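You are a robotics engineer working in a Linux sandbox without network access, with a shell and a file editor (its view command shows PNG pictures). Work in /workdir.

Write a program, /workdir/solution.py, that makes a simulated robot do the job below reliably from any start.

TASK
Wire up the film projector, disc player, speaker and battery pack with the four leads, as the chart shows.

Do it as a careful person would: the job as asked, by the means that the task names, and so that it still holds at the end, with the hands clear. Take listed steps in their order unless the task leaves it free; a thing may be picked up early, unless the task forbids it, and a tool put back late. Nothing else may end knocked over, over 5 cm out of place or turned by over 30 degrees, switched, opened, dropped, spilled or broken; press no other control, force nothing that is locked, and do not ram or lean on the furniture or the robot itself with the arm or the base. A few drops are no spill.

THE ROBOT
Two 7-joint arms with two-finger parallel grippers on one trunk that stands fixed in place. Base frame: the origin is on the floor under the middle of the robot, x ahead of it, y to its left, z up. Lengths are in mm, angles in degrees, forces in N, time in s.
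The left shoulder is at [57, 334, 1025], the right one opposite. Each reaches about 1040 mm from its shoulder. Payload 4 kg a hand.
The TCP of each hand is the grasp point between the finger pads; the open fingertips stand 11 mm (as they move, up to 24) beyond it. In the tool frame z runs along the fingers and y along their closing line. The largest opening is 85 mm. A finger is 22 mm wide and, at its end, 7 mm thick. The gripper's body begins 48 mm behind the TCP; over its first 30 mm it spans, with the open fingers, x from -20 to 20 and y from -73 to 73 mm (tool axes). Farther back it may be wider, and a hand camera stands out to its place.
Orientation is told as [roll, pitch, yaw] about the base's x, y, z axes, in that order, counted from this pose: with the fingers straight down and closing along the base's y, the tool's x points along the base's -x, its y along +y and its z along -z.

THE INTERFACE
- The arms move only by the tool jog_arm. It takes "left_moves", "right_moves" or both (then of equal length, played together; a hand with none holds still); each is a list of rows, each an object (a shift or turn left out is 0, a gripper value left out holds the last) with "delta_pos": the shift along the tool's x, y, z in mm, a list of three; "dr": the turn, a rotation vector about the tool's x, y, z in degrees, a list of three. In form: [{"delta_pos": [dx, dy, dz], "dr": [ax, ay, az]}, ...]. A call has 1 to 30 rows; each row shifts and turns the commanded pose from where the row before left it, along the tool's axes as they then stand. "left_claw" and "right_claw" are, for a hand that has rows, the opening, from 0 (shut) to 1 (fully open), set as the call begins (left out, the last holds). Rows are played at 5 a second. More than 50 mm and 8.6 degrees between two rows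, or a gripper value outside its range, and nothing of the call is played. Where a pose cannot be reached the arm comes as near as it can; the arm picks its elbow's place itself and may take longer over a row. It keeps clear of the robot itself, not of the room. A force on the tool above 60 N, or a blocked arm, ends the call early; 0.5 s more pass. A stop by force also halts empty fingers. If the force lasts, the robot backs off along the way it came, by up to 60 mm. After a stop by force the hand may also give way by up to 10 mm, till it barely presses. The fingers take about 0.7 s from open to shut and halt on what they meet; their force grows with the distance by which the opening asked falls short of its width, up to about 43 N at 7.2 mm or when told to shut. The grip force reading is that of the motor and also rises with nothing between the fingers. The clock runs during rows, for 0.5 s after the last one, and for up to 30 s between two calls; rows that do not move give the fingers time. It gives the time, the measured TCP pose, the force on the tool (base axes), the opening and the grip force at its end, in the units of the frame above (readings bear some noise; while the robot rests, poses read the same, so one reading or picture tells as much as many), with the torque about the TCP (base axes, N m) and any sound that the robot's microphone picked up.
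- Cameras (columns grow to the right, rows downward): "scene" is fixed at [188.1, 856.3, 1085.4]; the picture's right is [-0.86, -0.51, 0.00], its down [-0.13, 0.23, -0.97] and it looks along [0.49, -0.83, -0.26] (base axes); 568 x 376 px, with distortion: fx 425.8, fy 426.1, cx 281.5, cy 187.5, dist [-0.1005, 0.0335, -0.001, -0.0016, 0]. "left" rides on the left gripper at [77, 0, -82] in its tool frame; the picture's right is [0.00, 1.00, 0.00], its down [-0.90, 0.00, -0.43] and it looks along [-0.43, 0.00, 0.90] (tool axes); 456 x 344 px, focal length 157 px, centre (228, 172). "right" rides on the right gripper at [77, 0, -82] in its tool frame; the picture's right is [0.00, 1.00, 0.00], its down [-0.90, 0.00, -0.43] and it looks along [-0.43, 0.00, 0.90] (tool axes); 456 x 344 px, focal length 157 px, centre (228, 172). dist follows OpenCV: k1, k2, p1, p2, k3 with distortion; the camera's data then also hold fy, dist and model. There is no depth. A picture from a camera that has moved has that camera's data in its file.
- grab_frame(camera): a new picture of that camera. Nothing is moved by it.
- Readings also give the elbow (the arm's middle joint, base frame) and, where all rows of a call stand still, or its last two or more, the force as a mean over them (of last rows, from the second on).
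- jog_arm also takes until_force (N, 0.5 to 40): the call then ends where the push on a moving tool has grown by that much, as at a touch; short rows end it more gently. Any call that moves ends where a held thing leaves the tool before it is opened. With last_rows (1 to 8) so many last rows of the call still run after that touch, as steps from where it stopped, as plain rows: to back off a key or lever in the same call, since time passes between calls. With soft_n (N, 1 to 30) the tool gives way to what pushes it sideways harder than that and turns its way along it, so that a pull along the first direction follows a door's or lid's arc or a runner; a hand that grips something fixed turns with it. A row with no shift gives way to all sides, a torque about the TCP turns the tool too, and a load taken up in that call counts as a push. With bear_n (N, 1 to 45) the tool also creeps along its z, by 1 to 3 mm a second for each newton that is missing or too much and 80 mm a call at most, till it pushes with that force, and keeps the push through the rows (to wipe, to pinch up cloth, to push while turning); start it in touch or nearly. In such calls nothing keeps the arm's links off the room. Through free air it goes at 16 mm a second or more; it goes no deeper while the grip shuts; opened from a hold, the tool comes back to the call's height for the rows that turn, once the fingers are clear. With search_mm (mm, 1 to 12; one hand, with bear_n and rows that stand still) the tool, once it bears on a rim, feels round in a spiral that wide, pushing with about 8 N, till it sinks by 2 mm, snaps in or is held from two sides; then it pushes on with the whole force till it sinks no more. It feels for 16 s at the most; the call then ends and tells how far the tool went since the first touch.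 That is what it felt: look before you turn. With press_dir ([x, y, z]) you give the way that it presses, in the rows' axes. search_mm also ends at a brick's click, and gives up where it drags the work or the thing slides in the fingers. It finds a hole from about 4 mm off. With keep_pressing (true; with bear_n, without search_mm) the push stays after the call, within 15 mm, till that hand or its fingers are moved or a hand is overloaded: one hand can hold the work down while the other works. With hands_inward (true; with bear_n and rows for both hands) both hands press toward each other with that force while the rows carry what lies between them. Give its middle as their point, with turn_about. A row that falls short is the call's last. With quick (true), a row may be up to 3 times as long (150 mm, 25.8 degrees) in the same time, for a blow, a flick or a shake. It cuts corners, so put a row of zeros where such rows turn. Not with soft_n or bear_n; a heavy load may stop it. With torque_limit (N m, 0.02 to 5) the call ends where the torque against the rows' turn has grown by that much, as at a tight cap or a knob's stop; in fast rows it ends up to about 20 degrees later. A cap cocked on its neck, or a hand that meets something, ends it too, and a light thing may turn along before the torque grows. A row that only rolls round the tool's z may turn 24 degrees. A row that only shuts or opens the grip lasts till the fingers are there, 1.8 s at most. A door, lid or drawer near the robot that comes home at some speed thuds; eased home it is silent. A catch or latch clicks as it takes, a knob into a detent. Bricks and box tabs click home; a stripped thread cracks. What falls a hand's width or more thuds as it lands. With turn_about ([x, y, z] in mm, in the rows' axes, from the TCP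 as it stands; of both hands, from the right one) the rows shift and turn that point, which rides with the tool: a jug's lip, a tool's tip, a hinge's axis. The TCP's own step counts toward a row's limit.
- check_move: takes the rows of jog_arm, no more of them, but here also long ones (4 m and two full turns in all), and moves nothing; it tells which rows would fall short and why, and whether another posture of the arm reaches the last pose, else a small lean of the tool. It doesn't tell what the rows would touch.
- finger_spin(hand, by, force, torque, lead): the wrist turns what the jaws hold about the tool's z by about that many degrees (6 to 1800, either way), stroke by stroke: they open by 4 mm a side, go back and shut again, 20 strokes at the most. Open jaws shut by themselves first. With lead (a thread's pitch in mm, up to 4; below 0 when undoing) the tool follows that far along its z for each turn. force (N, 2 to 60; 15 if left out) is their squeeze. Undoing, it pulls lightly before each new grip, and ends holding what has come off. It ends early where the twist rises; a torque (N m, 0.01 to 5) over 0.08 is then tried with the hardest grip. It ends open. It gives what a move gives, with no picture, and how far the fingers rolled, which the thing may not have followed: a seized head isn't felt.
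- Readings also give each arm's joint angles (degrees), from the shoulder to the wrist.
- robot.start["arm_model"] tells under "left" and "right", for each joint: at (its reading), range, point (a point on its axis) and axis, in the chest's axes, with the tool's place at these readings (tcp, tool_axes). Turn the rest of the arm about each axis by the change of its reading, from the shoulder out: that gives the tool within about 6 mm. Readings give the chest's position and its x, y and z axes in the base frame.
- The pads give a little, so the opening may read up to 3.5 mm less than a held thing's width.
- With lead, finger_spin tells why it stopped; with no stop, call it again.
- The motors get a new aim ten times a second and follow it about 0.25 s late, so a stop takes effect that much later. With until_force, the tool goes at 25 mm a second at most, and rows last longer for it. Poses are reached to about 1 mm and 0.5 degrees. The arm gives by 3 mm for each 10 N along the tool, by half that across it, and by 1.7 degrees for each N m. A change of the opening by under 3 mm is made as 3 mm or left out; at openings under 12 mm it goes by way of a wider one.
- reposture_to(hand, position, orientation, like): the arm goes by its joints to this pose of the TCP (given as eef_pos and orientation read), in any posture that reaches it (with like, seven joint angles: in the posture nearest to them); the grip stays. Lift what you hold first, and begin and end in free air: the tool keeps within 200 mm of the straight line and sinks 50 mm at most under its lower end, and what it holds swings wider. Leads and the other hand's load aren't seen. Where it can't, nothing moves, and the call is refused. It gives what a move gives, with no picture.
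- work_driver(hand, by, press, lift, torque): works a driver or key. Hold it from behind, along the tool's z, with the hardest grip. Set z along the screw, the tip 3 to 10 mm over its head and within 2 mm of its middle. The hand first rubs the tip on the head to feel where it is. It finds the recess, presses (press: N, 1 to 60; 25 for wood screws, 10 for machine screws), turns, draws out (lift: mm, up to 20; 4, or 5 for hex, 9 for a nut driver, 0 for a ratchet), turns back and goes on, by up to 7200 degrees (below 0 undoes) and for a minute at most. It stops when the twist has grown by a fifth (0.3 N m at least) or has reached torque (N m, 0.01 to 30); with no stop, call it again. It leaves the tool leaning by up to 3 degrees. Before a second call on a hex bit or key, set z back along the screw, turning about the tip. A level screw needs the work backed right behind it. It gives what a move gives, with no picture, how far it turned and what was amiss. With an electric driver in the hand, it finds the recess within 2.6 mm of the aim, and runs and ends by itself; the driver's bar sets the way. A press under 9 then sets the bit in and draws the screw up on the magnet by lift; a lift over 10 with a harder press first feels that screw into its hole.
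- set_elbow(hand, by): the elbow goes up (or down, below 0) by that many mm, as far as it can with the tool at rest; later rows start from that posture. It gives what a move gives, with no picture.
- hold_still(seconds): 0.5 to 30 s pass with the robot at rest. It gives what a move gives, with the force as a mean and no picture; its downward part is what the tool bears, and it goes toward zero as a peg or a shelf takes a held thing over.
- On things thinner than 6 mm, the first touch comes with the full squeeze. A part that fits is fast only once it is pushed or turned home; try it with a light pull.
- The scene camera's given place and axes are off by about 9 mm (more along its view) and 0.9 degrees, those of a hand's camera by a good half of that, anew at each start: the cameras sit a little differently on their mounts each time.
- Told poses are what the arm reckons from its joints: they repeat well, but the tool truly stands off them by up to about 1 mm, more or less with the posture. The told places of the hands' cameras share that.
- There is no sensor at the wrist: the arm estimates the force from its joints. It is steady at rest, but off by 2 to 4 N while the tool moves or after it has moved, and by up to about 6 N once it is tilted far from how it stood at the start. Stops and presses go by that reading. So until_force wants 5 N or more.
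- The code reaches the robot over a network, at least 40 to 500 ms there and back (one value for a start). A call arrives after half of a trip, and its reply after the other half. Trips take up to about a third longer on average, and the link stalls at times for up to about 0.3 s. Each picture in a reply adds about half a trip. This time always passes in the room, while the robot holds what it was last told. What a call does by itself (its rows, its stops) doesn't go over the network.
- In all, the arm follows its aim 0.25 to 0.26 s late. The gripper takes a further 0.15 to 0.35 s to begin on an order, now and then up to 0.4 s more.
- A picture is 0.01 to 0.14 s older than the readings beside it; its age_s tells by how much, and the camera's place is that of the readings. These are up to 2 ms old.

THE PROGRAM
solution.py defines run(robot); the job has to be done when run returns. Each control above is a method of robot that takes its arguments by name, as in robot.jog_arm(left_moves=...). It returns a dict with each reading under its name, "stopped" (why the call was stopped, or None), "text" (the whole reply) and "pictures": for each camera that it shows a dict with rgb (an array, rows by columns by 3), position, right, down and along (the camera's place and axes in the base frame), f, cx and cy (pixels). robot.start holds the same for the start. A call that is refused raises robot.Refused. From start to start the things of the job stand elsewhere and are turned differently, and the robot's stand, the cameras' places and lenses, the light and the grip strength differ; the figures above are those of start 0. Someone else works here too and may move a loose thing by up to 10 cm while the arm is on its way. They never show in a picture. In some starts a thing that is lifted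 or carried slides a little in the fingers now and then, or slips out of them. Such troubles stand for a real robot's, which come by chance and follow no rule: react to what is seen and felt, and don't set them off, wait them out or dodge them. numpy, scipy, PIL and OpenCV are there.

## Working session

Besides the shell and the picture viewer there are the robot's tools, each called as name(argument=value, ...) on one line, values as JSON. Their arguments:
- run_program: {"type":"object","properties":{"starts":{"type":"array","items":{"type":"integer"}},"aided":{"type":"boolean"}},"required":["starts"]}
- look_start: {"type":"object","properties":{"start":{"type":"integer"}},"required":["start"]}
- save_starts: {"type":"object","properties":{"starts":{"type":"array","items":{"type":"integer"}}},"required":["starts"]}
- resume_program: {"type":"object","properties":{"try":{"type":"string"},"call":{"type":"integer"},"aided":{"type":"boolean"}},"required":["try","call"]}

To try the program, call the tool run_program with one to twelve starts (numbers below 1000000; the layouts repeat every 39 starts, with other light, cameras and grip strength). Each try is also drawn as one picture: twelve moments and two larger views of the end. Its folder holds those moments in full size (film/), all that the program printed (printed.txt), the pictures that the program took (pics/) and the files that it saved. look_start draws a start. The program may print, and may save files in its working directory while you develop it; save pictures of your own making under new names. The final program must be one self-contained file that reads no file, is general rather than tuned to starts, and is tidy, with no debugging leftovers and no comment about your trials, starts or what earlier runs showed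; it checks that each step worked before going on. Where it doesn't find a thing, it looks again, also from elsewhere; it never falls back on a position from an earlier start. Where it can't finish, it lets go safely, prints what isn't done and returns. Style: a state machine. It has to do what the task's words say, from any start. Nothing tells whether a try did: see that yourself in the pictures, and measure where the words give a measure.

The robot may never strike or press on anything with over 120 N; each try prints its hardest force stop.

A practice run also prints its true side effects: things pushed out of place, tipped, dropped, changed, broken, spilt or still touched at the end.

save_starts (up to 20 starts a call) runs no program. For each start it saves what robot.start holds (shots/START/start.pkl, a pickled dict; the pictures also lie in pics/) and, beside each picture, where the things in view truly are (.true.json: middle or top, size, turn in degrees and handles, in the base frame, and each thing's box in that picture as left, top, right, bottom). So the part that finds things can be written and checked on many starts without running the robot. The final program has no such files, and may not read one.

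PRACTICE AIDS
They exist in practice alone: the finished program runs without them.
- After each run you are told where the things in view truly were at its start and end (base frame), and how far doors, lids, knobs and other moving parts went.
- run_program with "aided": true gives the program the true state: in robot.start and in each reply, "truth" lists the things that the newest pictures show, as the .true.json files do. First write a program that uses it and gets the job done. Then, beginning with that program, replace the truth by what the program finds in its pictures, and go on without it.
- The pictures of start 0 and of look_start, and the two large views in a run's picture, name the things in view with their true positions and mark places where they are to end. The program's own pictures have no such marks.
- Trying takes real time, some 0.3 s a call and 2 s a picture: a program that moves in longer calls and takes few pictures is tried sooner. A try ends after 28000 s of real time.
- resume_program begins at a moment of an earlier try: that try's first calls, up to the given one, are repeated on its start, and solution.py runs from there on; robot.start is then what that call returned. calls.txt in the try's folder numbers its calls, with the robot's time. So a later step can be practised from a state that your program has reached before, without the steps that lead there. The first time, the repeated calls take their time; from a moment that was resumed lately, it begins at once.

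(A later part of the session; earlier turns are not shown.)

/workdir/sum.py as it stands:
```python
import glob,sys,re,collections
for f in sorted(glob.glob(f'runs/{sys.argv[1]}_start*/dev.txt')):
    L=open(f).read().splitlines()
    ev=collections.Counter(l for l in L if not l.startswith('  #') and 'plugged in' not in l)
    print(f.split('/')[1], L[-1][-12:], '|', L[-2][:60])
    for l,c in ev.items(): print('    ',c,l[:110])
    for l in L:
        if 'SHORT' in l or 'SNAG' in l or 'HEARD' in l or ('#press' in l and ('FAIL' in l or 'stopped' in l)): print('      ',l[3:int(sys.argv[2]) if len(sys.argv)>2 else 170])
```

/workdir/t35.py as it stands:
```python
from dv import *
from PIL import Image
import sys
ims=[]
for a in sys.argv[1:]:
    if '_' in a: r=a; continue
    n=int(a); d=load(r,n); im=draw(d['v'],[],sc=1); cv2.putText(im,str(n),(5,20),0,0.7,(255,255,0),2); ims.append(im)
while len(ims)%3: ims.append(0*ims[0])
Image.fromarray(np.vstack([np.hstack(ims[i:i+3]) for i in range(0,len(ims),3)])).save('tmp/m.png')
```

View /workdir/tmp/m.png

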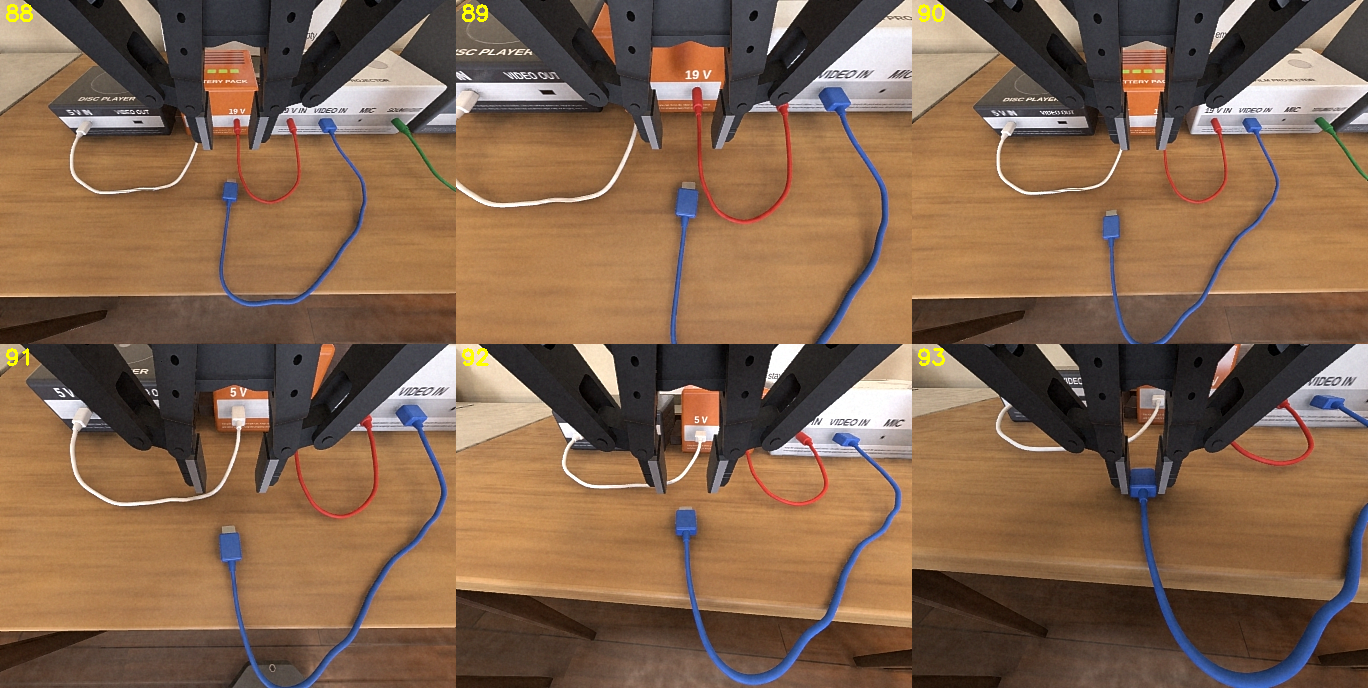

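run_program(starts=[7,8,9,10,11,14,17,19,21,23,24,28], aided=true)

```text
start 7: the program ran to its end; ended at 1899 s after 1264 calls; force stops 0; side effects: none; picture: runs/025_start7/film.png
truly, at the start (base frame, mm): white lead middle [532.0, 262.0, 743.0]; white plug middle [644.0, 293.0, 744.0], turned -112.0 degrees; white plug middle [592.0, 162.0, 745.0], turned -112.0 degrees; blue lead middle [519.0, 87.0, 742.0]; blue plug middle [629.0, 218.0, 746.0], turned -92.0 degrees; blue plug middle [619.0, -52.0, 746.0], turned -92.0 degrees; red lead middle [575.0, -174.0, 742.0]; red plug middle [658.0, -123.0, 746.0], turned -86.0 degrees; red plug middle [665.0, -213.0, 746.0], turned -86.0 degrees; green lead middle [489.0, -193.0, 743.0]; green plug middle [590.0, -170.0, 746.0], turned -105.0 degrees; green plug middle [561.0, -266.0, 745.0], turned -107.0 degrees; battery pack middle [810.0, 130.0, 788.0], turned -90.0 degrees
truly, at the end (base frame, mm): white lead middle [629.0, 260.0, 765.0]; white plug middle [715.0, 365.0, 776.0], turned -90.0 degrees; white plug middle [716.0, 164.0, 776.0], turned -90.0 degrees; blue lead middle [629.0, 105.0, 753.0]; blue plug middle [716.0, 274.0, 776.0], turned -88.0 degrees; blue plug middle [715.0, -63.0, 776.0], turned -90.0 degrees; red lead middle [631.0, 51.0, 761.0]; red plug middle [717.0, 97.0, 776.0], turned -90.0 degrees; red plug middle [715.0, 0.0, 776.0], turned -90.0 degrees; green lead middle [631.0, -250.0, 760.0]; green plug middle [718.0, -190.0, 776.0], turned -90.0 degrees
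Not done: 5 V of the battery pack holds a plug that may not be fast

start 8: the program ran to its end; ended at 832 s after 615 calls; force stops 0; side effects: none; picture: runs/025_start8/film.png
truly, at the start (base frame, mm): white lead middle [475.0, 318.0, 742.0]; white plug middle [532.0, 419.0, 744.0], turned -67.0 degrees; white plug middle [588.0, 290.0, 745.0], turned -67.0 degrees; blue lead middle [458.0, 53.0, 742.0]; blue plug middle [505.0, 217.0, 746.0], turned -68.0 degrees; blue plug middle [606.0, -33.0, 746.0], turned -68.0 degrees; red lead middle [520.0, -164.0, 742.0]; red plug middle [598.0, -105.0, 746.0], turned -80.0 degrees; red plug middle [613.0, -194.0, 746.0], turned -80.0 degrees; green lead middle [510.0, -275.0, 742.0]; green plug middle [607.0, -238.0, 745.0], turned -98.0 degrees; green plug middle [592.0, -337.0, 745.0], turned -98.0 degrees; battery pack middle [760.0, 130.0, 788.0], turned -90.0 degrees; speaker middle [760.0, -315.0, 825.0], turned -90.0 degrees
truly, at the end (base frame, mm): white lead middle [582.0, 265.0, 758.0]; white plug middle [665.0, 364.0, 776.0], turned -89.0 degrees; white plug middle [665.0, 164.0, 776.0], turned -91.0 degrees; blue lead middle [578.0, 108.0, 755.0]; blue plug middle [666.0, 274.0, 776.0], turned -90.0 degrees; blue plug middle [666.0, -63.0, 777.0], turned -91.0 degrees; red lead middle [581.0, 50.0, 759.0]; red plug middle [665.0, 97.0, 775.0], turned -89.0 degrees; red plug middle [667.0, 0.0, 776.0], turned -90.0 degrees; green lead middle [582.0, -250.0, 762.0]; green plug middle [669.0, -190.0, 776.0], turned -90.0 degrees; green plug middle [669.0, -315.0, 776.0], turned -90.0 degrees
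All four leads are plugged in.

start 9: the program ran to its end; ended at 584 s after 446 calls; force stops 0; side effects: none; picture: runs/025_start9/film.png
truly, at the start (base frame, mm): white lead middle [412.0, 300.0, 739.0]; white plug middle [485.0, 389.0, 744.0], turned -77.0 degrees; white plug middle [518.0, 253.0, 745.0], turned -77.0 degrees; blue lead middle [447.0, 96.0, 740.0]; blue plug middle [580.0, 203.0, 746.0], turned -103.0 degrees; blue plug middle [518.0, -59.0, 746.0], turned -103.0 degrees; red lead middle [512.0, -134.0, 742.0]; red plug middle [607.0, -110.0, 746.0], turned -103.0 degrees; red plug middle [586.0, -197.0, 746.0], turned -103.0 degrees; green lead middle [483.0, -313.0, 742.0]; green plug middle [572.0, -261.0, 745.0], turned -89.0 degrees; green plug middle [575.0, -361.0, 745.0], turned -89.0 degrees; speaker middle [760.0, -315.0, 825.0], turned -90.0 degrees; film projector middle [771.0, -95.0, 788.0], turned -90.0 degrees
truly, at the end (base frame, mm): white lead middle [582.0, 264.0, 758.0]; white plug middle [665.0, 362.0, 776.0], turned -89.0 degrees; white plug middle [665.0, 164.0, 776.0], turned -91.0 degrees; blue lead middle [578.0, 106.0, 754.0]; blue plug middle [666.0, 273.0, 776.0], turned -90.0 degrees; blue plug middle [666.0, -62.0, 776.0], turned -90.0 degrees; red lead middle [581.0, 51.0, 762.0]; red plug middle [666.0, 97.0, 776.0], turned -90.0 degrees; red plug middle [666.0, 0.0, 776.0], turned -89.0 degrees; green lead middle [581.0, -249.0, 761.0]; green plug middle [669.0, -189.0, 776.0], turned -90.0 degrees
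All four leads are plugged in.

start 10: the program ran to its end; ended at 588 s after 442 calls; force stops 0; side effects: none; picture: runs/025_start10/film.png
truly, at the start (base frame, mm): white lead middle [508.0, 350.0, 742.0]; white plug middle [599.0, 422.0, 744.0], turned -89.0 degrees; white plug middle [602.0, 282.0, 745.0], turned -89.0 degrees; blue lead middle [482.0, 69.0, 742.0]; blue plug middle [591.0, 200.0, 746.0], turned -92.0 degrees; blue plug middle [583.0, -70.0, 746.0], turned -92.0 degrees; red lead middle [484.0, -171.0, 742.0]; red plug middle [565.0, -117.0, 746.0], turned -84.0 degrees; red plug middle [575.0, -206.0, 746.0], turned -84.0 degrees; green lead middle [505.0, -280.0, 742.0]; green plug middle [607.0, -262.0, 745.0], turned -109.0 degrees; green plug middle [574.0, -357.0, 745.0], turned -109.0 degrees; battery pack middle [760.0, 130.0, 788.0], turned -90.0 degrees; disc player middle [760.0, 320.0, 774.0], turned -90.0 degrees
truly, at the end (base frame, mm): white lead middle [584.0, 266.0, 758.0]; white plug middle [665.0, 366.0, 776.0], turned -90.0 degrees; white plug middle [666.0, 163.0, 776.0], turned -90.0 degrees; blue lead middle [579.0, 107.0, 753.0]; blue plug middle [666.0, 276.0, 776.0], turned -90.0 degrees; blue plug middle [666.0, -63.0, 776.0], turned -90.0 degrees; red lead middle [581.0, 51.0, 760.0]; red plug middle [666.0, 97.0, 775.0], turned -90.0 degrees; red plug middle [666.0, 0.0, 776.0], turned -90.0 degrees; green lead middle [581.0, -249.0, 762.0]; green plug middle [668.0, -190.0, 776.0], turned -90.0 degrees; green plug middle [669.0, -315.0, 777.0], turned -90.0 degrees
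All four leads are plugged in.

start 11: the program ran to its end; ended at 684 s after 390 calls; force stops 0; side effects: none; picture: runs/025_start11/film.png
truly, at the start (base frame, mm): white lead middle [498.0, 437.0, 742.0]; white plug middle [614.0, 440.0, 744.0], turned -126.0 degrees; white plug middle [533.0, 326.0, 745.0], turned -126.0 degrees; blue lead middle [478.0, 110.0, 742.0]; blue plug middle [619.0, 207.0, 746.0], turned -108.0 degrees; blue plug middle [538.0, -50.0, 746.0], turned -108.0 degrees; red lead middle [513.0, -148.0, 742.0]; red plug middle [598.0, -101.0, 746.0], turned -89.0 degrees; red plug middle [600.0, -191.0, 746.0], turned -89.0 degrees; green lead middle [464.0, -279.0, 742.0]; green plug middle [564.0, -253.0, 745.0], turned -104.0 degrees; green plug middle [539.0, -349.0, 745.0], turned -104.0 degrees; battery pack middle [760.0, 130.0, 788.0], turned -90.0 degrees; disc player middle [760.0, 320.0, 774.0], turned -90.0 degrees; film projector middle [771.0, -95.0, 788.0], turned -90.0 degrees; speaker middle [760.0, -315.0, 825.0], turned -90.0 degrees
truly, at the end (base frame, mm): white lead middle [582.0, 265.0, 757.0]; white plug middle [664.0, 365.0, 775.0], turned -88.0 degrees; white plug middle [664.0, 163.0, 776.0], turned -90.0 degrees; blue lead middle [578.0, 107.0, 754.0]; blue plug middle [665.0, 276.0, 776.0], turned -90.0 degrees; blue plug middle [666.0, -63.0, 776.0], turned -90.0 degrees; red lead middle [581.0, 50.0, 761.0]; red plug middle [666.0, 97.0, 776.0], turned -90.0 degrees; red plug middle [666.0, 0.0, 776.0], turned -90.0 degrees; green lead middle [581.0, -250.0, 762.0]; green plug middle [668.0, -190.0, 776.0], turned -90.0 degrees; green plug middle [668.0, -315.0,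 776.0], turned -90.0 degrees
All four leads are plugged in.

start 14: the program ran to its end; ended at 612 s after 471 calls; force stops 0; side effects: none; picture: runs/025_start14/film.png
truly, at the start (base frame, mm): white lead middle [458.0, 407.0, 742.0]; white plug middle [541.0, 487.0, 744.0], turned -84.0 degrees; white plug middle [558.0, 348.0, 745.0], turned -83.0 degrees; blue lead middle [486.0, 195.0, 742.0]; blue plug middle [636.0, 276.0, 746.0], turned -114.0 degrees; blue plug middle [528.0, 29.0, 746.0], turned -114.0 degrees; red lead middle [523.0, -79.0, 742.0]; red plug middle [616.0, -50.0, 746.0], turned -100.0 degrees; red plug middle [600.0, -138.0, 746.0], turned -100.0 degrees; green lead middle [515.0, -235.0, 742.0]; green plug middle [618.0, -246.0, 745.0], turned -125.0 degrees; green plug middle [561.0, -328.0, 745.0], turned -125.0 degrees; speaker middle [757.0, -265.0, 825.0], turned -91.0 degrees; film projector middle [771.0, -45.0, 788.0], turned -90.0 degrees; battery pack middle [760.0, 180.0, 788.0], turned -90.0 degrees; disc player middle [760.0, 370.0, 774.0], turned -90.0 degrees
truly, at the end (base frame, mm): white lead middle [583.0, 315.0, 759.0]; white plug middle [665.0, 414.0, 776.0], turned -90.0 degrees; white plug middle [666.0, 213.0, 776.0], turned -90.0 degrees; blue lead middle [578.0, 157.0, 754.0]; blue plug middle [665.0, 324.0, 776.0], turned -89.0 degrees; blue plug middle [666.0, -13.0, 776.0], turned -90.0 degrees; red lead middle [581.0, 100.0, 763.0]; red plug middle [665.0, 147.0, 776.0], turned -90.0 degrees; red plug middle [666.0, 50.0, 776.0], turned -90.0 degrees; green lead middle [582.0, -198.0, 760.0]; green plug middle [669.0, -140.0, 776.0], turned -90.0 degrees; green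 plug middle [668.0, -264.0, 776.0], turned -92.0 degrees; disc player middle [761.0, 370.0, 774.0], turned -90.0 degrees
All four leads are plugged in.

start 17: the program ran to its end; ended at 590 s after 437 calls; force stops 0; side effects: none; picture: runs/025_start17/film.png
truly, at the start (base frame, mm): white lead middle [512.0, 411.0, 742.0]; white plug middle [622.0, 445.0, 744.0], turned -110.0 degrees; white plug middle [576.0, 313.0, 745.0], turned -110.0 degrees; blue lead middle [495.0, 106.0, 739.0]; blue plug middle [582.0, 254.0, 746.0], turned -83.0 degrees; blue plug middle [616.0, -14.0, 746.0], turned -83.0 degrees; red lead middle [598.0, -69.0, 742.0]; red plug middle [685.0, -16.0, 746.0], turned -92.0 degrees; red plug middle [681.0, -106.0, 746.0], turned -92.0 degrees; green lead middle [556.0, -218.0, 742.0]; green plug middle [658.0, -202.0, 745.0], turned -110.0 degrees; green plug middle [623.0, -296.0, 745.0], turned -110.0 degrees
truly, at the end (base frame, mm): white lead middle [627.0, 318.0, 757.0]; white plug middle [714.0, 415.0, 775.0], turned -89.0 degrees; white plug middle [700.0, 210.0, 776.0], turned -90.0 degrees; blue lead middle [628.0, 161.0, 754.0]; blue plug middle [716.0, 325.0, 776.0], turned -90.0 degrees; blue plug middle [716.0, -12.0, 776.0], turned -90.0 degrees; red lead middle [625.0, 83.0, 762.0]; red plug middle [701.0, 144.0, 776.0], turned -89.0 degrees; red plug middle [716.0, 51.0, 776.0], turned -90.0 degrees; green lead middle [631.0, -199.0, 762.0]; green plug middle [718.0, -139.0, 776.0], turned -90.0 degrees
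All four leads are plugged in.

start 19: the program ran to its end; ended at 592 s after 432 calls; force stops 0; side effects: none; picture: runs/025_start19/film.png
truly, at the start (base frame, mm): white lead middle [532.0, 381.0, 742.0]; white plug middle [614.0, 463.0, 744.0], turned -82.0 degrees; white plug middle [634.0, 324.0, 745.0], turned -82.0 degrees; blue lead middle [424.0, 70.0, 733.0]; blue plug middle [546.0, 189.0, 746.0], turned -98.0 degrees; blue plug middle [507.0, -79.0, 746.0], turned -98.0 degrees; red lead middle [529.0, -187.0, 742.0]; red plug middle [605.0, -132.0, 746.0], turned -78.0 degrees; red plug middle [624.0, -220.0, 746.0], turned -78.0 degrees; green lead middle [435.0, -271.0, 742.0]; green plug middle [533.0, -237.0, 745.0], turned -99.0 degrees; green plug middle [516.0, -335.0, 745.0], turned -99.0 degrees; battery pack middle [760.0, 130.0, 788.0], turned -90.0 degrees; speaker middle [739.0, -313.0, 825.0], turned -90.0 degrees
truly, at the end (base frame, mm): white lead middle [583.0, 264.0, 756.0]; white plug middle [665.0, 365.0, 776.0], turned -90.0 degrees; white plug middle [665.0, 164.0, 776.0], turned -92.0 degrees; blue lead middle [578.0, 108.0, 753.0]; blue plug middle [666.0, 275.0, 776.0], turned -90.0 degrees; blue plug middle [666.0, -63.0, 776.0], turned -90.0 degrees; red lead middle [581.0, 55.0, 763.0]; red plug middle [666.0, 97.0, 776.0], turned -90.0 degrees; red plug middle [667.0, 0.0, 776.0], turned -90.0 degrees; green lead middle [571.0, -248.0, 763.0]; green plug middle [669.0, -190.0, 776.0], turned -90.0 degrees; green plug middle [648.0, -313.0, 776.0], turned -90.0 degrees; speaker middle [740.0, -313.0, 825.0], turned -90.0 degrees
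All four leads are plugged in.

start 21: the program ran to its end; ended at 569 s after 402 calls; force stops 0; side effects: none; picture: runs/025_start21/film.png
truly, at the start (base frame, mm): white lead middle [480.0, 313.0, 742.0]; white plug middle [535.0, 415.0, 744.0], turned -66.0 degrees; white plug middle [594.0, 288.0, 745.0], turned -66.0 degrees; blue lead middle [499.0, 73.0, 742.0]; blue plug middle [573.0, 227.0, 746.0], turned -78.0 degrees; blue plug middle [631.0, -37.0, 746.0], turned -78.0 degrees; red lead middle [517.0, -147.0, 742.0]; red plug middle [614.0, -133.0, 746.0], turned -109.0 degrees; red plug middle [584.0, -218.0, 746.0], turned -109.0 degrees; green lead middle [489.0, -327.0, 742.0]; green plug middle [570.0, -263.0, 745.0], turned -81.0 degrees; green plug middle [587.0, -362.0, 745.0], turned -81.0 degrees; speaker middle [751.0, -317.0, 825.0], turned -89.0 degrees; battery pack middle [748.0, 132.0, 788.0], turned -92.0 degrees
truly, at the end (base frame, mm): white lead middle [578.0, 273.0, 756.0]; white plug middle [665.0, 368.0, 776.0], turned -90.0 degrees; white plug middle [655.0, 169.0, 776.0], turned -92.0 degrees; blue lead middle [577.0, 112.0, 753.0]; blue plug middle [665.0, 278.0, 776.0], turned -88.0 degrees; blue plug middle [665.0, -62.0, 775.0], turned -91.0 degrees; red lead middle [575.0, 51.0, 762.0]; red plug middle [654.0, 102.0, 776.0], turned -91.0 degrees; red plug middle [666.0, 0.0, 776.0], turned -90.0 degrees; green lead middle [577.0, -249.0, 761.0]; green plug middle [667.0, -190.0, 776.0], turned -90.0 degrees; green plug middle [661.0, -317.0, 776.0], turned -90.0 degrees; speaker middle [753.0, -316.0, 825.0], turned -90.0 degrees
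All four leads are plugged in.

start 23: the program ran to its end; ended at 891 s after 660 calls; force stops 0; side effects: none; picture: runs/025_start23/film.png
truly, at the start (base frame, mm): white lead middle [445.0, 230.0, 743.0]; white plug middle [535.0, 305.0, 744.0], turned -86.0 degrees; white plug middle [541.0, 163.0, 745.0], turned -89.0 degrees; blue lead middle [494.0, 58.0, 742.0]; blue plug middle [578.0, 207.0, 746.0], turned -82.0 degrees; blue plug middle [618.0, -60.0, 746.0], turned -83.0 degrees; red lead middle [473.0, -140.0, 742.0]; red plug middle [551.0, -87.0, 746.0], turned -85.0 degrees; red plug middle [566.0, -166.0, 746.0], turned -79.0 degrees; green lead middle [530.0, -344.0, 742.0]; green plug middle [588.0, -259.0, 745.0], turned -63.0 degrees; green plug middle [633.0, -348.0, 745.0], turned -63.0 degrees; speaker middle [760.0, -315.0, 825.0], turned -90.0 degrees; battery pack middle [760.0, 130.0, 788.0], turned -90.0 degrees; disc player middle [750.0, 321.0, 774.0], turned -90.0 degrees; film projector middle [771.0, -95.0, 788.0], turned -90.0 degrees
truly, at the end (base frame, mm): white lead middle [580.0, 265.0, 757.0]; white plug middle [665.0, 363.0, 776.0], turned -90.0 degrees; white plug middle [665.0, 164.0, 775.0], turned -94.0 degrees; blue lead middle [575.0, 100.0, 753.0]; blue plug middle [666.0, 272.0, 776.0], turned -88.0 degrees; blue plug middle [666.0, -63.0, 776.0], turned -90.0 degrees; red lead middle [580.0, 50.0, 761.0]; red plug middle [666.0, 97.0, 776.0], turned -89.0 degrees; red plug middle [664.0, 0.0, 776.0], turned -89.0 degrees; green lead middle [580.0, -253.0, 764.0]; green plug middle [668.0, -190.0, 776.0], turned -90.0 degrees; green plug middle [668.0, -315.0, 776.0],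 turned -90.0 degrees
All four leads are plugged in.

start 24: the program ran to its end; ended at 517 s after 403 calls; force stops 0; side effects: none; picture: runs/025_start24/film.png
truly, at the start (base frame, mm): white lead middle [482.0, 488.0, 742.0]; white plug middle [577.0, 555.0, 744.0], turned -92.0 degrees; white plug middle [573.0, 415.0, 745.0], turned -92.0 degrees; blue lead middle [470.0, 176.0, 742.0]; blue plug middle [557.0, 323.0, 746.0], turned -83.0 degrees; blue plug middle [592.0, 56.0, 746.0], turned -83.0 degrees; red lead middle [499.0, -68.0, 742.0]; red plug middle [573.0, -5.0, 746.0], turned -77.0 degrees; red plug middle [593.0, -93.0, 746.0], turned -77.0 degrees; green lead middle [507.0, -181.0, 742.0]; green plug middle [600.0, -135.0, 745.0], turned -93.0 degrees; green plug middle [595.0, -235.0, 745.0], turned -93.0 degrees; speaker middle [760.0, -215.0, 825.0], turned -90.0 degrees; film projector middle [771.0, 5.0, 788.0], turned -90.0 degrees; battery pack middle [760.0, 230.0, 788.0], turned -90.0 degrees; disc player middle [760.0, 420.0, 774.0], turned -90.0 degrees
truly, at the end (base frame, mm): white lead middle [583.0, 364.0, 758.0]; white plug middle [665.0, 464.0, 776.0], turned -90.0 degrees; white plug middle [666.0, 263.0, 776.0], turned -90.0 degrees; blue lead middle [578.0, 204.0, 753.0]; blue plug middle [666.0, 374.0, 776.0], turned -89.0 degrees; blue plug middle [666.0, 38.0, 776.0], turned -90.0 degrees; red lead middle [580.0, 151.0, 763.0]; red plug middle [666.0, 197.0, 776.0], turned -90.0 degrees; red plug middle [665.0, 101.0, 776.0], turned -90.0 degrees; green lead middle [580.0, -153.0, 764.0]; green plug middle [668.0, -89.0, 776.0], turned -90.0 degrees; green plug middle [668.0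, -215.0, 776.0], turned -90.0 degrees; disc player middle [761.0, 420.0, 774.0], turned -90.0 degrees
All four leads are plugged in.

start 28: the program ran to its end; ended at 643 s after 482 calls; force stops 0; side effects: none; picture: runs/025_start28/film.png
truly, at the start (base frame, mm): white lead middle [584.0, 481.0, 742.0]; white plug middle [691.0, 525.0, 744.0], turned -105.0 degrees; white plug middle [656.0, 389.0, 745.0], turned -105.0 degrees; blue lead middle [486.0, 144.0, 737.0]; blue plug middle [567.0, 294.0, 746.0], turned -81.0 degrees; blue plug middle [611.0, 28.0, 746.0], turned -81.0 degrees; red lead middle [580.0, -17.0, 742.0]; red plug middle [684.0, -5.0, 746.0], turned -122.0 degrees; red plug middle [637.0, -82.0, 746.0], turned -122.0 degrees; green lead middle [505.0, -233.0, 742.0]; green plug middle [564.0, -149.0, 745.0], turned -64.0 degrees; green plug middle [608.0, -238.0, 745.0], turned -63.0 degrees; speaker middle [810.0, -215.0, 825.0], turned -90.0 degrees
truly, at the end (base frame, mm): white lead middle [633.0, 366.0, 757.0]; white plug middle [715.0, 465.0, 776.0], turned -90.0 degrees; white plug middle [715.0, 264.0, 775.0], turned -91.0 degrees; blue lead middle [628.0, 207.0, 753.0]; blue plug middle [716.0, 375.0, 776.0], turned -90.0 degrees; blue plug middle [715.0, 37.0, 776.0], turned -91.0 degrees; red lead middle [633.0, 133.0, 760.0]; red plug middle [716.0, 197.0, 776.0], turned -89.0 degrees; red plug middle [714.0, 99.0, 776.0], turned -89.0 degrees; green lead middle [630.0, -153.0, 764.0]; green plug middle [718.0, -91.0, 776.0], turned -90.0 degrees; green plug middle [718.0, -215.0, 776.0], turned -90.0 degrees
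All four leads are plugged in.
```

```bash
cd /workdir; python sum.py 025 | cut -c1-200 | head -90; grep -v '#sees\|#hold\|#locate' runs/025_start7/dev.txt | cut -c1-260 | sed -n 4,140p
```

```text
025_start10  v101 t=588  | All four leads are plugged in.
     1 VIDEO OUT of the disc player: the plug is moved out of the other leads' way
025_start11  v101 t=684  | All four leads are plugged in.
     1 VIDEO OUT of the disc player: the plug is moved out of the other leads' way
025_start14  v108 t=612  | All four leads are plugged in.
     1 VIDEO OUT of the disc player: the plug is moved out of the other leads' way
     1 SOUND IN of the speaker: pressed home
       press jack FAIL   w 6.8 maxF 41 lat [14.1 14.3] off [3.  2.2] 9.2:4(-0.6) 9.3:8(-0.4) 9.4:14(-0.3) 9.8:14(0.5) 11.0:15(1.6) 11.1:20(1.4) 11.1:25(0.6) 11.0:29(-0.0) 11.
025_start17  v113 t=590  | All four leads are plugged in.
     1 VIDEO IN of the film projector: the plug is moved out of the other leads' way
     1 VIDEO IN of the film projector: the plug is laid down to be taken anew
     1 VIDEO OUT of the disc player: the plug is moved out of the other leads' way
025_start19  v110 t=592  | All four leads are plugged in.
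     1 VIDEO OUT of the disc player: the plug is moved out of the other leads' way
025_start21  v101 t=569  | All four leads are plugged in.
     1 VIDEO OUT of the disc player: the plug is moved out of the other leads' way
025_start23  v186 t=891  | All four leads are plugged in.
     1 19 V of the battery pack: the plug is laid down to be taken anew
     1 VIDEO OUT of the disc player: the hand or the cord has caught on something
     1 5 V IN of the disc player: pressed home
     1 VIDEO OUT of the disc player: the fingers shut to 0.0 mm
     2 VIDEO OUT of the disc player: the plug isn't where it seemed to be
     1 No loose blue plug is in sight.
     1 VIDEO OUT of the disc player: the plug is laid down to be taken anew
       MOVE SHORT left [504.2 236.5 827.5  -0.   -0.    0. ] [547.5 222.6 827.1   3.9   0.2  -0.1] [-0.1  1.8  0. ] stopped in row 3 (left hand): the force on the tool change
       SNAG in lay_down v84 ['stopped in row 3 (left hand): the force on the tool changed by as much as was asked; the c', '']
       press USB-C FAIL   w 7.0 maxF 40 lat [11.8  6.9] off [2.7 2. ] 2.1:4(-0.3) 2.1:10(-0.4) 3.0:13(-1.0) 3.5:15(0.1) 3.9:16(1.5) 3.7:21(0.5) 3.8:22(0.1) 3.8:26(0.1) 4.5:28
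025_start24  v101 t=517  | All four leads are plugged in.
     1 VIDEO OUT of the disc player: the plug is moved out of the other leads' way
025_start28  v112 t=642  | All four leads are plugged in.
     1 VIDEO IN of the film projector: the plug is moved out of the other leads' way
     1 19 V of the battery pack: the plug hasn't snapped home
     1 19 V of the battery pack: pressed home
     1 VIDEO IN of the film projector: the plug is laid down to be taken anew
     1 VIDEO OUT of the disc player: the plug is moved out of the other leads' way
       press barrel FAIL   w 11.5 maxF 28 lat [1.8 6.7] off [0.4 1.5] 0.5:1(0.1) 1.1:5(-0.6) 1.1:10(-0.5) 3.7:11(-0.2) 4.3:16(-0.3) 4.5:16(-0.3) 6.1:16(1.0) 6.3:20(1.0) 8.1:2
025_start7 v362 t=1899  | Not done: 5 V of the battery pack holds a plug that may not 
     1 SOUND IN of the speaker: the plug is moved out of the other leads' way
     1 SOUND OUT of the film projector: the plug is moved out of the other leads' way
     1 19 V IN of the film projector: the plug has slid in the fingers
     1 19 V IN of the film projector: the plug is laid down to be taken anew
     4 VIDEO OUT of the disc player: the plug has slid in the fingers
     4 VIDEO OUT of the disc player: the hand or the cord has caught on something
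     2 5 V IN of the disc player: pressed home
     3 5 V of the battery pack: the plug isn't in the socket
     7 5 V of the battery pack: the plug isn't where it seemed to be
     2 No loose white plug is in sight.
     3 5 V of the battery pack: the plug still hasn't snapped home
     1 Not done: 5 V of the battery pack holds a plug that may not be fast
       MOVE SHORT left [536.  234.6 829.3  -0.   20.   -0. ] [595.2 216.4 826.5   0.7  11.3   0.1] [ 2.4 -0.7 -0.5] stopped in row 3 (left hand): the force on the tool change
       SNAG in lay_down v104 ['stopped in row 3 (left hand): the force on the tool changed by as much as was asked; the c', '']
       press USB-C FAIL   w 5.9 maxF 40 lat [3.9 7.1] off [0.7 1.9] 1.9:7(-1.6) 2.6:9(-0.6) 3.5:11(-0.5) 3.5:19(-0.7) 4.1:17(-0.8) 4.1:23(1.4) 4.1:26(1.3) 4.0:31(0.2) 4.3:32(
       MOVE SHORT left [537.1 234.7 829.3   0.   19.7  -0. ] [598.  216.4 826.5   0.5  10.   -0.3] [ 6.3  0.8 -2.3] stopped in row 3 (left hand): the force on the tool change
       SNAG in lay_down v127 ['stopped in row 3 (left hand): the force on the tool changed by as much as was asked; the c', '']
       MOVE SHORT left [541.5 236.  829.3  -0.   19.9  -0. ] [595.8 218.1 826.9   0.3  11.9   0.3] [3.6 1.5 0. ] stopped in row 4 (left hand): the force on the tool changed b
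       SNAG in lay_down v149 ['stopped in row 4 (left hand): the force on the tool changed by as much as was asked; the c', '']
       MOVE SHORT left [560.4 257.1 829.6  -0.   19.7   0. ] [588.2 242.  829.3   0.   15.9   0.1] [ 5.6  0.7 -1.4] stopped in row 5 (left hand): the force on the tool change
       SNAG in lay_down v222 ['stopped in row 5 (left hand): the force on the tool changed by as much as was asked; the c', '']
       press USB-A FAIL   w 7.6 maxF 40 lat [4.2 6.1] off [1.1 2. ] 8.2:8(-0.4) 8.3:13(-0.5) 8.6:13(0.3) 8.7:15(1.8) 8.8:19(1.8) 9.7:22(1.2) 9.9:23(-0.4) 9.9:27(-1.5) 9.9:28(
       press USB-A FAIL   w 7.3 maxF 41 lat [4.  8.8] off [1.2 1.5] 8.8:8(-0.5) 8.8:11(-0.5) 8.9:17(-0.6) 8.6:18(-0.5) 8.9:17(0.4) 8.9:21(0.5) 8.9:25(0.6) 8.9:28(-0.3) 9.0:35
       press USB-A FAIL   w 6.8 maxF 40 lat [9.3 8.5] off [2.4 2.8] 7.8:7(-0.9) 7.8:12(-0.4) 7.9:15(-0.1) 8.0:18(0.6) 7.9:20(1.0) 8.0:25(1.1) 8.0:28(-0.8) 8.3:30(-2.4) 8.3:31
       press USB-C FAIL   w 7.3 maxF 43 lat [3.4 7.4] off [0.5 1.5] 4.8:6(-1.4) 5.2:12(-0.9) 6.0:11(0.4) 6.0:16(0.3) 5.9:17(0.4) 5.9:20(0.7) 5.9:25(0.5) 5.9:29(-0.1) 6.0:34(-
025_start8  v132 t=832  | All four leads are plugged in.
     1 VIDEO IN of the film projector: the plug hasn't snapped home
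     2 VIDEO IN of the film projector: the plug still hasn't snapped home
     1 VIDEO OUT of the disc player: the plug is moved out of the other leads' way
     1 SOUND IN of the speaker: pressed home
     1 VIDEO IN of the film projector: pressed home
       press HDMI FAIL   w 20.9 maxF 30 lat [3.6 4.4] off [0.5 0.2] -0.2:3(-0.0) 0.6:8(-0.0) 1.9:10(0.0) 2.4:16(-0.1) 3.5:18(0.1) 4.2:17(-0.0) 4.8:18(-0.0) 4.9:21(-0.0) 4.8:2
       press HDMI FAIL   w 6.4 maxF 16 lat [3.6 1.3] off [0.6 0.8] 2.3:7(-0.1) 2.4:11(-0.5) 2.4:12(-0.6) 2.4:16(-0.8)
       press jack FAIL   w 7.2 maxF 40 lat [3.8 8.1] off [1.1 2.9] 8.9:6(0.4) 8.9:11(-0.2) 8.9:19(-0.2) 9.0:19(0.5) 8.9:22(1.0) 9.0:24(1.1) 9.1:27(1.0) 10.5:29(-0.3) 11.8:30(
       press HDMI FAIL   w 3.5 maxF 46 lat [ 5.8 25.6] off [1.3 5.2] 1.4:8(-0.2) 2.2:11(-0.8) 2.1:14(0.8) 2.5:19(-0.2) 2.7:21(-1.1) 3.5:23(2.5) 3.7:25(2.1) 4.1:27(1.0) 4.3:27
025_start9  v107 t=584  | All four leads are plugged in.
     1 19 V IN of the film projector: the plug has slid in the fingers
     1 19 V IN of the film projector: the plug is laid down to be taken anew
     1 VIDEO OUT of the disc player: the plug is moved out of the other leads' way
  #search red [('barrel', array([ 657.8, -121.9]), 4, 0.89), ('barrel', array([ 664.9, -211.1]), 4, 0.9)]
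  #search green [('jack', array([ 588. , -168.5]), -16, 0.9), ('jack', array([ 559.4, -264.8]), -16, 0.9)]
  #search blue [('HDMI', array([629.1, 219.1]), -1, 0.89), ('HDMI', array([620.1, -51.2]), -3, 0.9)]
  #search white [('USB-C', array([644.8, 292.3]), -21, 0.87), ('USB-A', array([592.6, 161.7]), -22, 0.89)]
  #clear -> APPROACH v24 t=85 
  #plan right SHIFT [-14.5   0. ] 0.8 6 6 [ 558.4 -264.7  765.6  -16.4   -0. ] [ 559.4 -339.8] inway
  #grip -> LAY_DOWN v26 t=103 right
SOUND IN of the speaker: the plug is moved out of the other leads' way
  #lay_down -> CHOOSE v26 t=113 right
  #search red [('barrel', array([ 656. , -121.7]), 4, 0.87), ('barrel', array([ 663.9, -211.1]), 5, 0.75)]
  #search green [('jack', array([ 584.5, -177.9]), 24, 0.91), ('jack', array([ 561.2, -339.5]), -11, 0.9)]
  #search blue [('HDMI', array([628.9, 219.1]), -1, 0.89), ('HDMI', array([619.8, -51.4]), -4, 0.9)]
  #search white [('USB-C', array([644.3, 292.5]), -22, 0.87), ('USB-A', array([592.2, 161.9]), -22, 0.9)]
  #clear -> APPROACH v30 t=126 
  #plan right SHIFT [-14.5   0. ] 0.8 6 6 [ 583.6 -178.6  765.6   25.1   -0. ] [ 584.5 -255.9] inway
  #grip -> LAY_DOWN v32 t=144 right
SOUND OUT of the film projector: the plug is moved out of the other leads' way
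  #lay_down -> CHOOSE v32 t=154 right
  #search red [('barrel', array([ 656.2, -122.1]), 4, 0.88), ('barrel', array([ 664.1, -211.2]), 4, 0.75)]
  #search green [('jack', array([ 583.1, -255.7]), -8, 0.88), ('jack', array([ 562.1, -341.3]), -7, 0.89)]
  #search blue [('HDMI', array([628.8, 218.5]), -1, 0.89), ('HDMI', array([619.5, -51.7]), -3, 0.9)]
  #search white [('USB-C', array([644. , 292.3]), -22, 0.86), ('USB-A', array([592.1, 162. ]), -21, 0.9)]
  #clear -> CHOOSE v36 t=170 
  #search red [('barrel', array([ 656.6, -122. ]), 4, 0.88), ('barrel', array([ 664.5, -211.2]), 5, 0.75)]
  #plan right PLUG_IN [-14.5   0. ] 0.8 6 6 [ 648.  -123.2  767.9    4.6   20. ] False 
  #grip -> SIGHT v40 t=193 right
  #press barrel SNAP snap  w 11.9 maxF 14 lat [2.8 4.3] off [1.3 0.8] 0.7:-0(-0.4) 2.2:2(-0.8) 2.5:5(-0.7) 3.5:7(-0.3) 4.4:11(-0.3) 5.4:14(-0.6) 7.6:12(-0.5) 9.3:13(-0.1)
  #push -> RELEASE v43 t=227 right
19 V of the battery pack: plugged in
  #search red [('barrel', array([ 623.9, -110.5]), -64, 0.79)]
  #plan right PLUG_IN [-14.5   0. ] 0.8 6 6 [ 620.4 -103.5  767.9  -64.1   20. ] False 
  #grip -> SIGHT v47 t=249 right
19 V IN of the film projector: the plug has slid in the fingers
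19 V IN of the film projector: the plug is laid down to be taken anew
  #lay_down -> CHOOSE v49 t=262 right
  #search red [('barrel', array([636.5,   8.6]), -15, 0.87)]
  #plan right PLUG_IN [-14.5   0. ] 0.8 6 6 [628.7  10.1 767.9 -14.6  20. ] False 
  #grip -> SIGHT v53 t=279 right
  #press barrel SNAP snap  w 11.9 maxF 13 lat [4.3 3.5] off [0.4 0.6] -0.5:3(-0.6) 0.9:5(0.1) 2.1:9(0.1) 2.6:12(0.2) 3.9:13(0.2) 5.3:13(-0.0) 6.6:13(-0.1)
  #push -> RELEASE v56 t=301 right
19 V IN of the film projector: plugged in
  #search green [('jack', array([ 582.7, -255.4]), -8, 0.9), ('jack', array([ 562.3, -341. ]), -7, 0.9)]
  #search blue [('HDMI', array([628.8, 219.2]), 0, 0.89), ('HDMI', array([619.8, -51.1]), -3, 0.9)]
  #search white [('USB-C', array([642.9, 292.8]), -21, 0.87), ('USB-A', array([591.8, 162. ]), -22, 0.9)]
  #clear -> CHOOSE v59 t=317 
  #search green [('jack', array([ 582.9, -255.5]), -8, 0.89), ('jack', array([ 562.4, -341.1]), -7, 0.91)]
  #plan right PLUG_IN [-14.5   0. ] 0.8 6 6 [ 574.1 -254.5  767.9   -8.4   20. ] False 
  #grip -> SIGHT v63 t=339 right
  #press jack SNAP snap  w 10.8 maxF 12 lat [2.8 2.2] off [0.6 0.2] 1.2:1(-0.1) 3.2:4(-0.1) 6.1:4(-0.1) 7.6:6(-0.0) 8.9:10(-0.2) 11.4:10(0.0) 13.8:12(-0.1)
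  #push -> RELEASE v66 t=359 right
SOUND OUT of the film projector: plugged in
  #search green [('jack', array([ 574.9, -349.9]), -66, 0.91)]
  #plan right PLUG_IN [-14.5   0. ] 0.8 6 6 [ 569.7 -338.6  767.9  -66.2   27. ] False 
  #grip -> SIGHT v70 t=380 right
  #press jack SNAP snap  w 10.8 maxF 21 lat [2.9 4.5] off [0.5 0.5] -0.2:1(0.4) 1.0:5(-0.1) 2.2:8(-0.5) 5.4:10(-0.5) 6.1:13(-0.3) 6.6:12(-0.4) 6.8:14(-0.2) 7.8:13(0.5) 8.1:17(0.5) 8.7:21(0.3) 12.5:16(0.3)
  #push -> RELEASE v73 t=412 right
SOUND IN of the speaker: plugged in
  #search blue [('HDMI', array([628.8, 218.8]), -1, 0.89), ('HDMI', array([620. , -51.5]), -3, 0.9)]
  #search white [('USB-C', array([643.7, 292.6]), -21, 0.87), ('USB-A', array([591.8, 162.2]), -22, 0.9)]
  #clear -> CHOOSE v75 t=423 
  #search blue [('HDMI', array([628.8, 219.6]), 0, 0.9), ('HDMI', array([619.8, -50.9]), -3, 0.9)]
  #plan right PLUG_IN [-14.5   0. ] 0.8 6 6 [609.4 -50.7 767.6  -2.   20. ] False 
  #grip -> SIGHT v79 t=450 right
  #press HDMI SNAP snap  w 20.8 maxF 13 lat [3.8 1.5] off [0.5 0.5] 0.2:3(0.2) 1.6:5(0.5) 3.0:9(0.2) 4.0:12(0.3) 6.0:10(0.4) 8.0:13(0.5)
  #push -> RELEASE v82 t=471 right
VIDEO IN of the film projector: plugged in
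  #search white [('USB-C', array([643.1, 293. ]), -21, 0.87), ('USB-A', array([592.5, 161.4]), -21, 0.89)]
  #search blue [('HDMI', array([627.2, 219.5]), -1, 0.89)]
  #clear -> CHOOSE v84 t=485 
  #search white [('USB-C', array([644.1, 292.5]), -21, 0.86), ('USB-A', array([592.2, 161.2]), -20, 0.89)]
  #plan left PLUG_IN [-14.5   0. ] 0.8 6 6 [635.8 295.6 766.3 -21.3  20. ] False 
  #grip -> SIGHT v88 t=506 left
  #press USB-C SNAP snap  w 12.7 maxF 10 lat [1.3 2.7] off [0.1 0.2] -0.3:5(0.2) 0.6:7(0.2) 1.7:10(0.1) 4.3:10(0.0)
  #push -> RELEASE v91 t=522 left
5 V IN of the disc player: plugged in
  #search white [('USB-A', array([596.8, 166.1]), -44, 0.89)]
  #plan left PLUG_IN [-14.5   0. ] 0.8 6 6 [589.6 172.9 766.3 -43.5  20. ] False 
  #grip -> SIGHT v95 t=542 left
  #press USB-A SNAP snap  w 16.7 maxF 16 lat [2.5 3.5] off [0.6 0.4] 0.4:0(0.4) 2.1:5(0.4) 3.1:8(0.4) 3.2:11(0.4) 5.4:13(0.3) 5.5:16(0.3) 5.6:16(0.3) 9.4:10(0.2)
  #push -> RELEASE v98 t=569 left
5 V of the battery pack: plugged in
  #search blue [('HDMI', array([627.6, 218.6]), 3, 0.89)]
  #plan left PLUG_IN [-14.5   0. ] 0.8 6 6 [617.5 218.1 766.1   2.7  20. ] False 
  #grip -> SIGHT v102 t=591 left
VIDEO OUT of the disc player: the plug has slid in the fingers
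  #MOVE SHORT left [536.  234.6 829.3  -0.   20.   -0. ] [595.2 216.4 826.5   0.7  11.3   0.1] [ 2.4 -0.7 -0.5] stopped in row 3 (left hand): the force on the tool changed by as much as was asked; the commanded p
  #SNAG in lay_down v104 ['stopped in row 3 (left hand): the force on the tool changed by as much as was asked; the c', '']
VIDEO OUT of the disc player: the hand or the cord has caught on something
  #recover -> INSPECT v108 t=625 
  #seated SOUND IN of the speaker v110 (array([-3.2,  0.2,  0. ]), 0, 0.86, 'true-est [ 2.8 -1.4 -0.4] dyaw 0 dpitch -1')
  #seated VIDEO IN of the film projector v112 (array([-0.3,  0.1,  0. ]), 0, 0.92, 'true-est [ 1.1 -1.4 -0.4] dyaw -1 dpitch -1')
  #seated 19 V IN of the film projector v113 (array([ 0.1, -0.6,  0. ]), 0, 0.91, 'true-est [ 0.9 -0.6 -0.4] dyaw -1 dpitch -1')
  #seated SOUND OUT of the film projector v114 (array([-0.8, -0.1,  0. ]), 0, 0.91, 'true-est [ 0.8 -1.1 -0.4] dyaw -1 dpitch 0')
  #seated 5 V of the battery pack v116 (array([-3.8,  0.4,  0. ]), -5, 0.86, 'true-est [1.1 0.5 2.1] dyaw 0 dpitch 3')
  #seated 19 V of the battery pack v117 (array([-1.2, -0.1,  0. ]), 0, 0.91, 'true-est [-0.1  0.2  1.1] dyaw -0 dpitch -1')
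  #seated 5 V IN of the disc player v119 (array([-3.3, -0.7,  0. ]), 9, 0.89, 'true-est [ 2.1 -0.4  1.1] dyaw 0 dpitch -1')
  #inspect -> RESEAT v119 t=663 left
  #seated 5 V IN of the disc player v121 (array([-3.7, -0.8,  0. ]), 9, 0.89, 'true-est [ 2.2 -0.3  1.1] dyaw 1 dpitch -1')
  #press USB-C FAIL   w 5.9 maxF 40 lat [3.9 7.1] off [0.7 1.9] 1.9:7(-1.6) 2.6:9(-0.6) 3.5:11(-0.5) 3.5:19(-0.7) 4.1:17(-0.8) 4.1:23(1.4) 4.1:26(1.3) 4.0:31(0.2) 4.3:32(-1.1) 4.3:37(-1.3) 4.3:36(-1.4) 4.4:35(-1.1) 4.3:34(-1.1) 4.5:36(1.3) 4.6:38(1.9) 4.6:38(-
5 V IN of the disc player: pressed home
  #reseat -> CHOOSE v121 t=728 left
  #search blue [('HDMI', array([626.9, 217.3]), 4, 0.9)]
  #plan left PLUG_IN [-14.5   0. ] 0.8 5 1.2 [617.6 218.4 766.1   3.9  20. ] False 
  #grip -> SIGHT v125 t=747 left
VIDEO OUT of the disc player: the plug has slid in the fingers
  #MOVE SHORT left [537.1 234.7 829.3   0.   19.7  -0. ] [598.  216.4 826.5   0.5  10.   -0.3] [ 6.3  0.8 -2.3] stopped in row 3 (left hand): the force on the tool changed by as much as was asked; the commanded p
  #SNAG in lay_down v127 ['stopped in row 3 (left hand): the force on the tool changed by as much as was asked; the c', '']
VIDEO OUT of the disc player: the hand or the cord has caught on something
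  #recover -> INSPECT v131 t=779 
  #seated SOUND IN of the speaker v133 (array([-3.7, -0.1,  0. ]), 0, 0.85, 'true-est [ 3.6 -1.2 -0.4] dyaw 1 dpitch -1')
  #seated VIDEO IN of the film projector v135 (array([ 0.3, -0.2,  0. ]), 0, 0.92, 'true-est [ 1.1 -1.1 -0.4] dyaw -1 dpitch -1')
  #seated 19 V IN of the film projector v136 (array([ 0.4, -0.6,  0. ]), 0, 0.89, 'true-est [ 1.4 -0.7 -0.4] dyaw -1 dpitch -1')
  #seated SOUND OUT of the film projector v137 (array([-0.2, -0.5,  0. ]), -1, 0.9, 'true-est [ 0.  -0.8 -0.4] dyaw -0 dpitch 0')
  #seated 5 V of the battery pack v139 (array([-4.4,  0.2,  0. ]), -4, 0.86, 'true-est [1.3 0.6 2.1] dyaw 0 dpitch 3')
  #seated 19 V of the battery pack v140 (array([-0. ,  0.2,  0. ]), 2, 0.9, 'true-est [ 0.1 -0.1  1.1] dyaw -0 dpitch -1')
  #seated 5 V IN of the disc player v142 (array([-2.1, -0.8,  0. ]), 4, 0.9, 'true-est [ 2.1 -0.2  1.1] dyaw 1 dpitch 0')
  #seated VIDEO OUT of the disc player v143 None
  #inspect -> CHOOSE v143 t=817 
  #search blue [('HDMI', array([626. , 219.3]), 6, 0.91)]
  #plan left PLUG_IN [-14.5   0. ] 0.8 6 6 [616.5 218.1 766.1   5.8  20. ] False 
  #grip -> SIGHT v147 t=837 left
VIDEO OUT of the disc player: the plug has slid in the fingers
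  #MOVE SHORT left [541.5 236.  829.3  -0.   19.9  -0. ] [595.8 218.1 826.9   0.3  11.9   0.3] [3.6 1.5 0. ] stopped in row 4 (left hand): the force on the tool changed by as much as was asked; the commanded p
  #SNAG in lay_down v149 ['stopped in row 4 (left hand): the force on the tool changed by as much as was asked; the c', '']
VIDEO OUT of the disc player: the hand or the cord has caught on something
  #recover -> INSPECT v153 t=869 
  #seated SOUND IN of the speaker v155 (array([-2.9,  0.1,  0. ]), 0, 0.78, 'true-est [ 2.8 -1.2 -0.4] dyaw 0 dpitch -1')
  #seated VIDEO IN of the film projector v157 (array([-0.8, -0.4,  0. ]), 0, 0.93, 'true-est [ 1.2 -1.  -0.4] dyaw -0 dpitch -1')
  #seated 19 V IN of the film projector v158 (array([-0.5, -0.5,  0. ]), 0, 0.9, 'true-est [ 0.9 -0.9 -0.4] dyaw -0 dpitch -1')
  #seated SOUND OUT of the film projector v159 (array([-0.3, -0.4,  0. ]), 0, 0.9, 'true-est [ 0.3 -1.  -0.4] dyaw -0 dpitch 0')
  #seated 5 V of the battery pack v161 (array([-4.7,  0.3,  0. ]), -4, 0.85, 'true-est [1.3 0.4 2.1] dyaw 1 dpitch 3')
  #inspect -> RESEAT v161 t=900 left
  #seated 5 V of the battery pack v163 (array([-3.5,  0.7,  0. ]), -5, 0.85, 'true-est [1.2 0.3 2.1] dyaw -0 dpitch 3')
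5 V of the battery pack: the plug isn't in the socket
  #reseat -> CHOOSE v163 t=919 left
  #search white [('USB-A', array([605.7, 209.5]), 122, 0.57)]
5 V of the battery pack: the plug isn't where it seemed to be
```

```bash
cd /workdir && grep -n 'SNAG' -B9 -A3 runs/025_start23/dev.txt | cut -c1-200; python t35.py 025_start7 84 99 100 101 102 103 104 122 123 025_start23 81 82 84
```

```text
89-  #sees True [670.6 320.7   0.6] [670. 321.  -0.] true-est [ 1.1 -0.6  0.5] dyaw 0 dpitch -0
90-  #sees True [669.9 320.7   0.1] [670. 321.  -0.] true-est [ 0.6 -0.6 -0.1] dyaw 0 dpitch 0
91-  #press USB-C SNAP snap  w 12.9 maxF 14 lat [3.7 5.5] off [1.2 0.3] -1.0:3(0.1) -0.0:7(0.2) 1.1:13(0.3) 4.1:13(0.2) 6.9:7(0.2) 9.8:6(0.2) 12.5:9(0.0) 12.5:13(0.0) 14.2:9(0.0) 14.7:14(0.0)
92-  #push -> RELEASE v81 t=444 left
93-5 V IN of the disc player: plugged in
94-  #search blue [('HDMI', array([578.4, 206.6]), 9, 0.88)]
95-  #plan left SHIFT [-5.  0.] 0.8 3 3 [586.1 208.3 764.3   8.   -0. ] [495.4 236.6] 
96-  #grip -> LAY_DOWN v84 t=463 left
97-  #MOVE SHORT left [504.2 236.5 827.5  -0.   -0.    0. ] [547.5 222.6 827.1   3.9   0.2  -0.1] [-0.1  1.8  0. ] stopped in row 3 (left hand): the force on the tool changed by as much as was asked; 
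98:  #SNAG in lay_down v84 ['stopped in row 3 (left hand): the force on the tool changed by as much as was asked; the c', '']
99-VIDEO OUT of the disc player: the hand or the cord has caught on something
100-  #recover -> INSPECT v88 t=490 
101-  #locate speaker True v89 [ 678.7 -314.3    1. ] [ 680. -315.   -0.]
```

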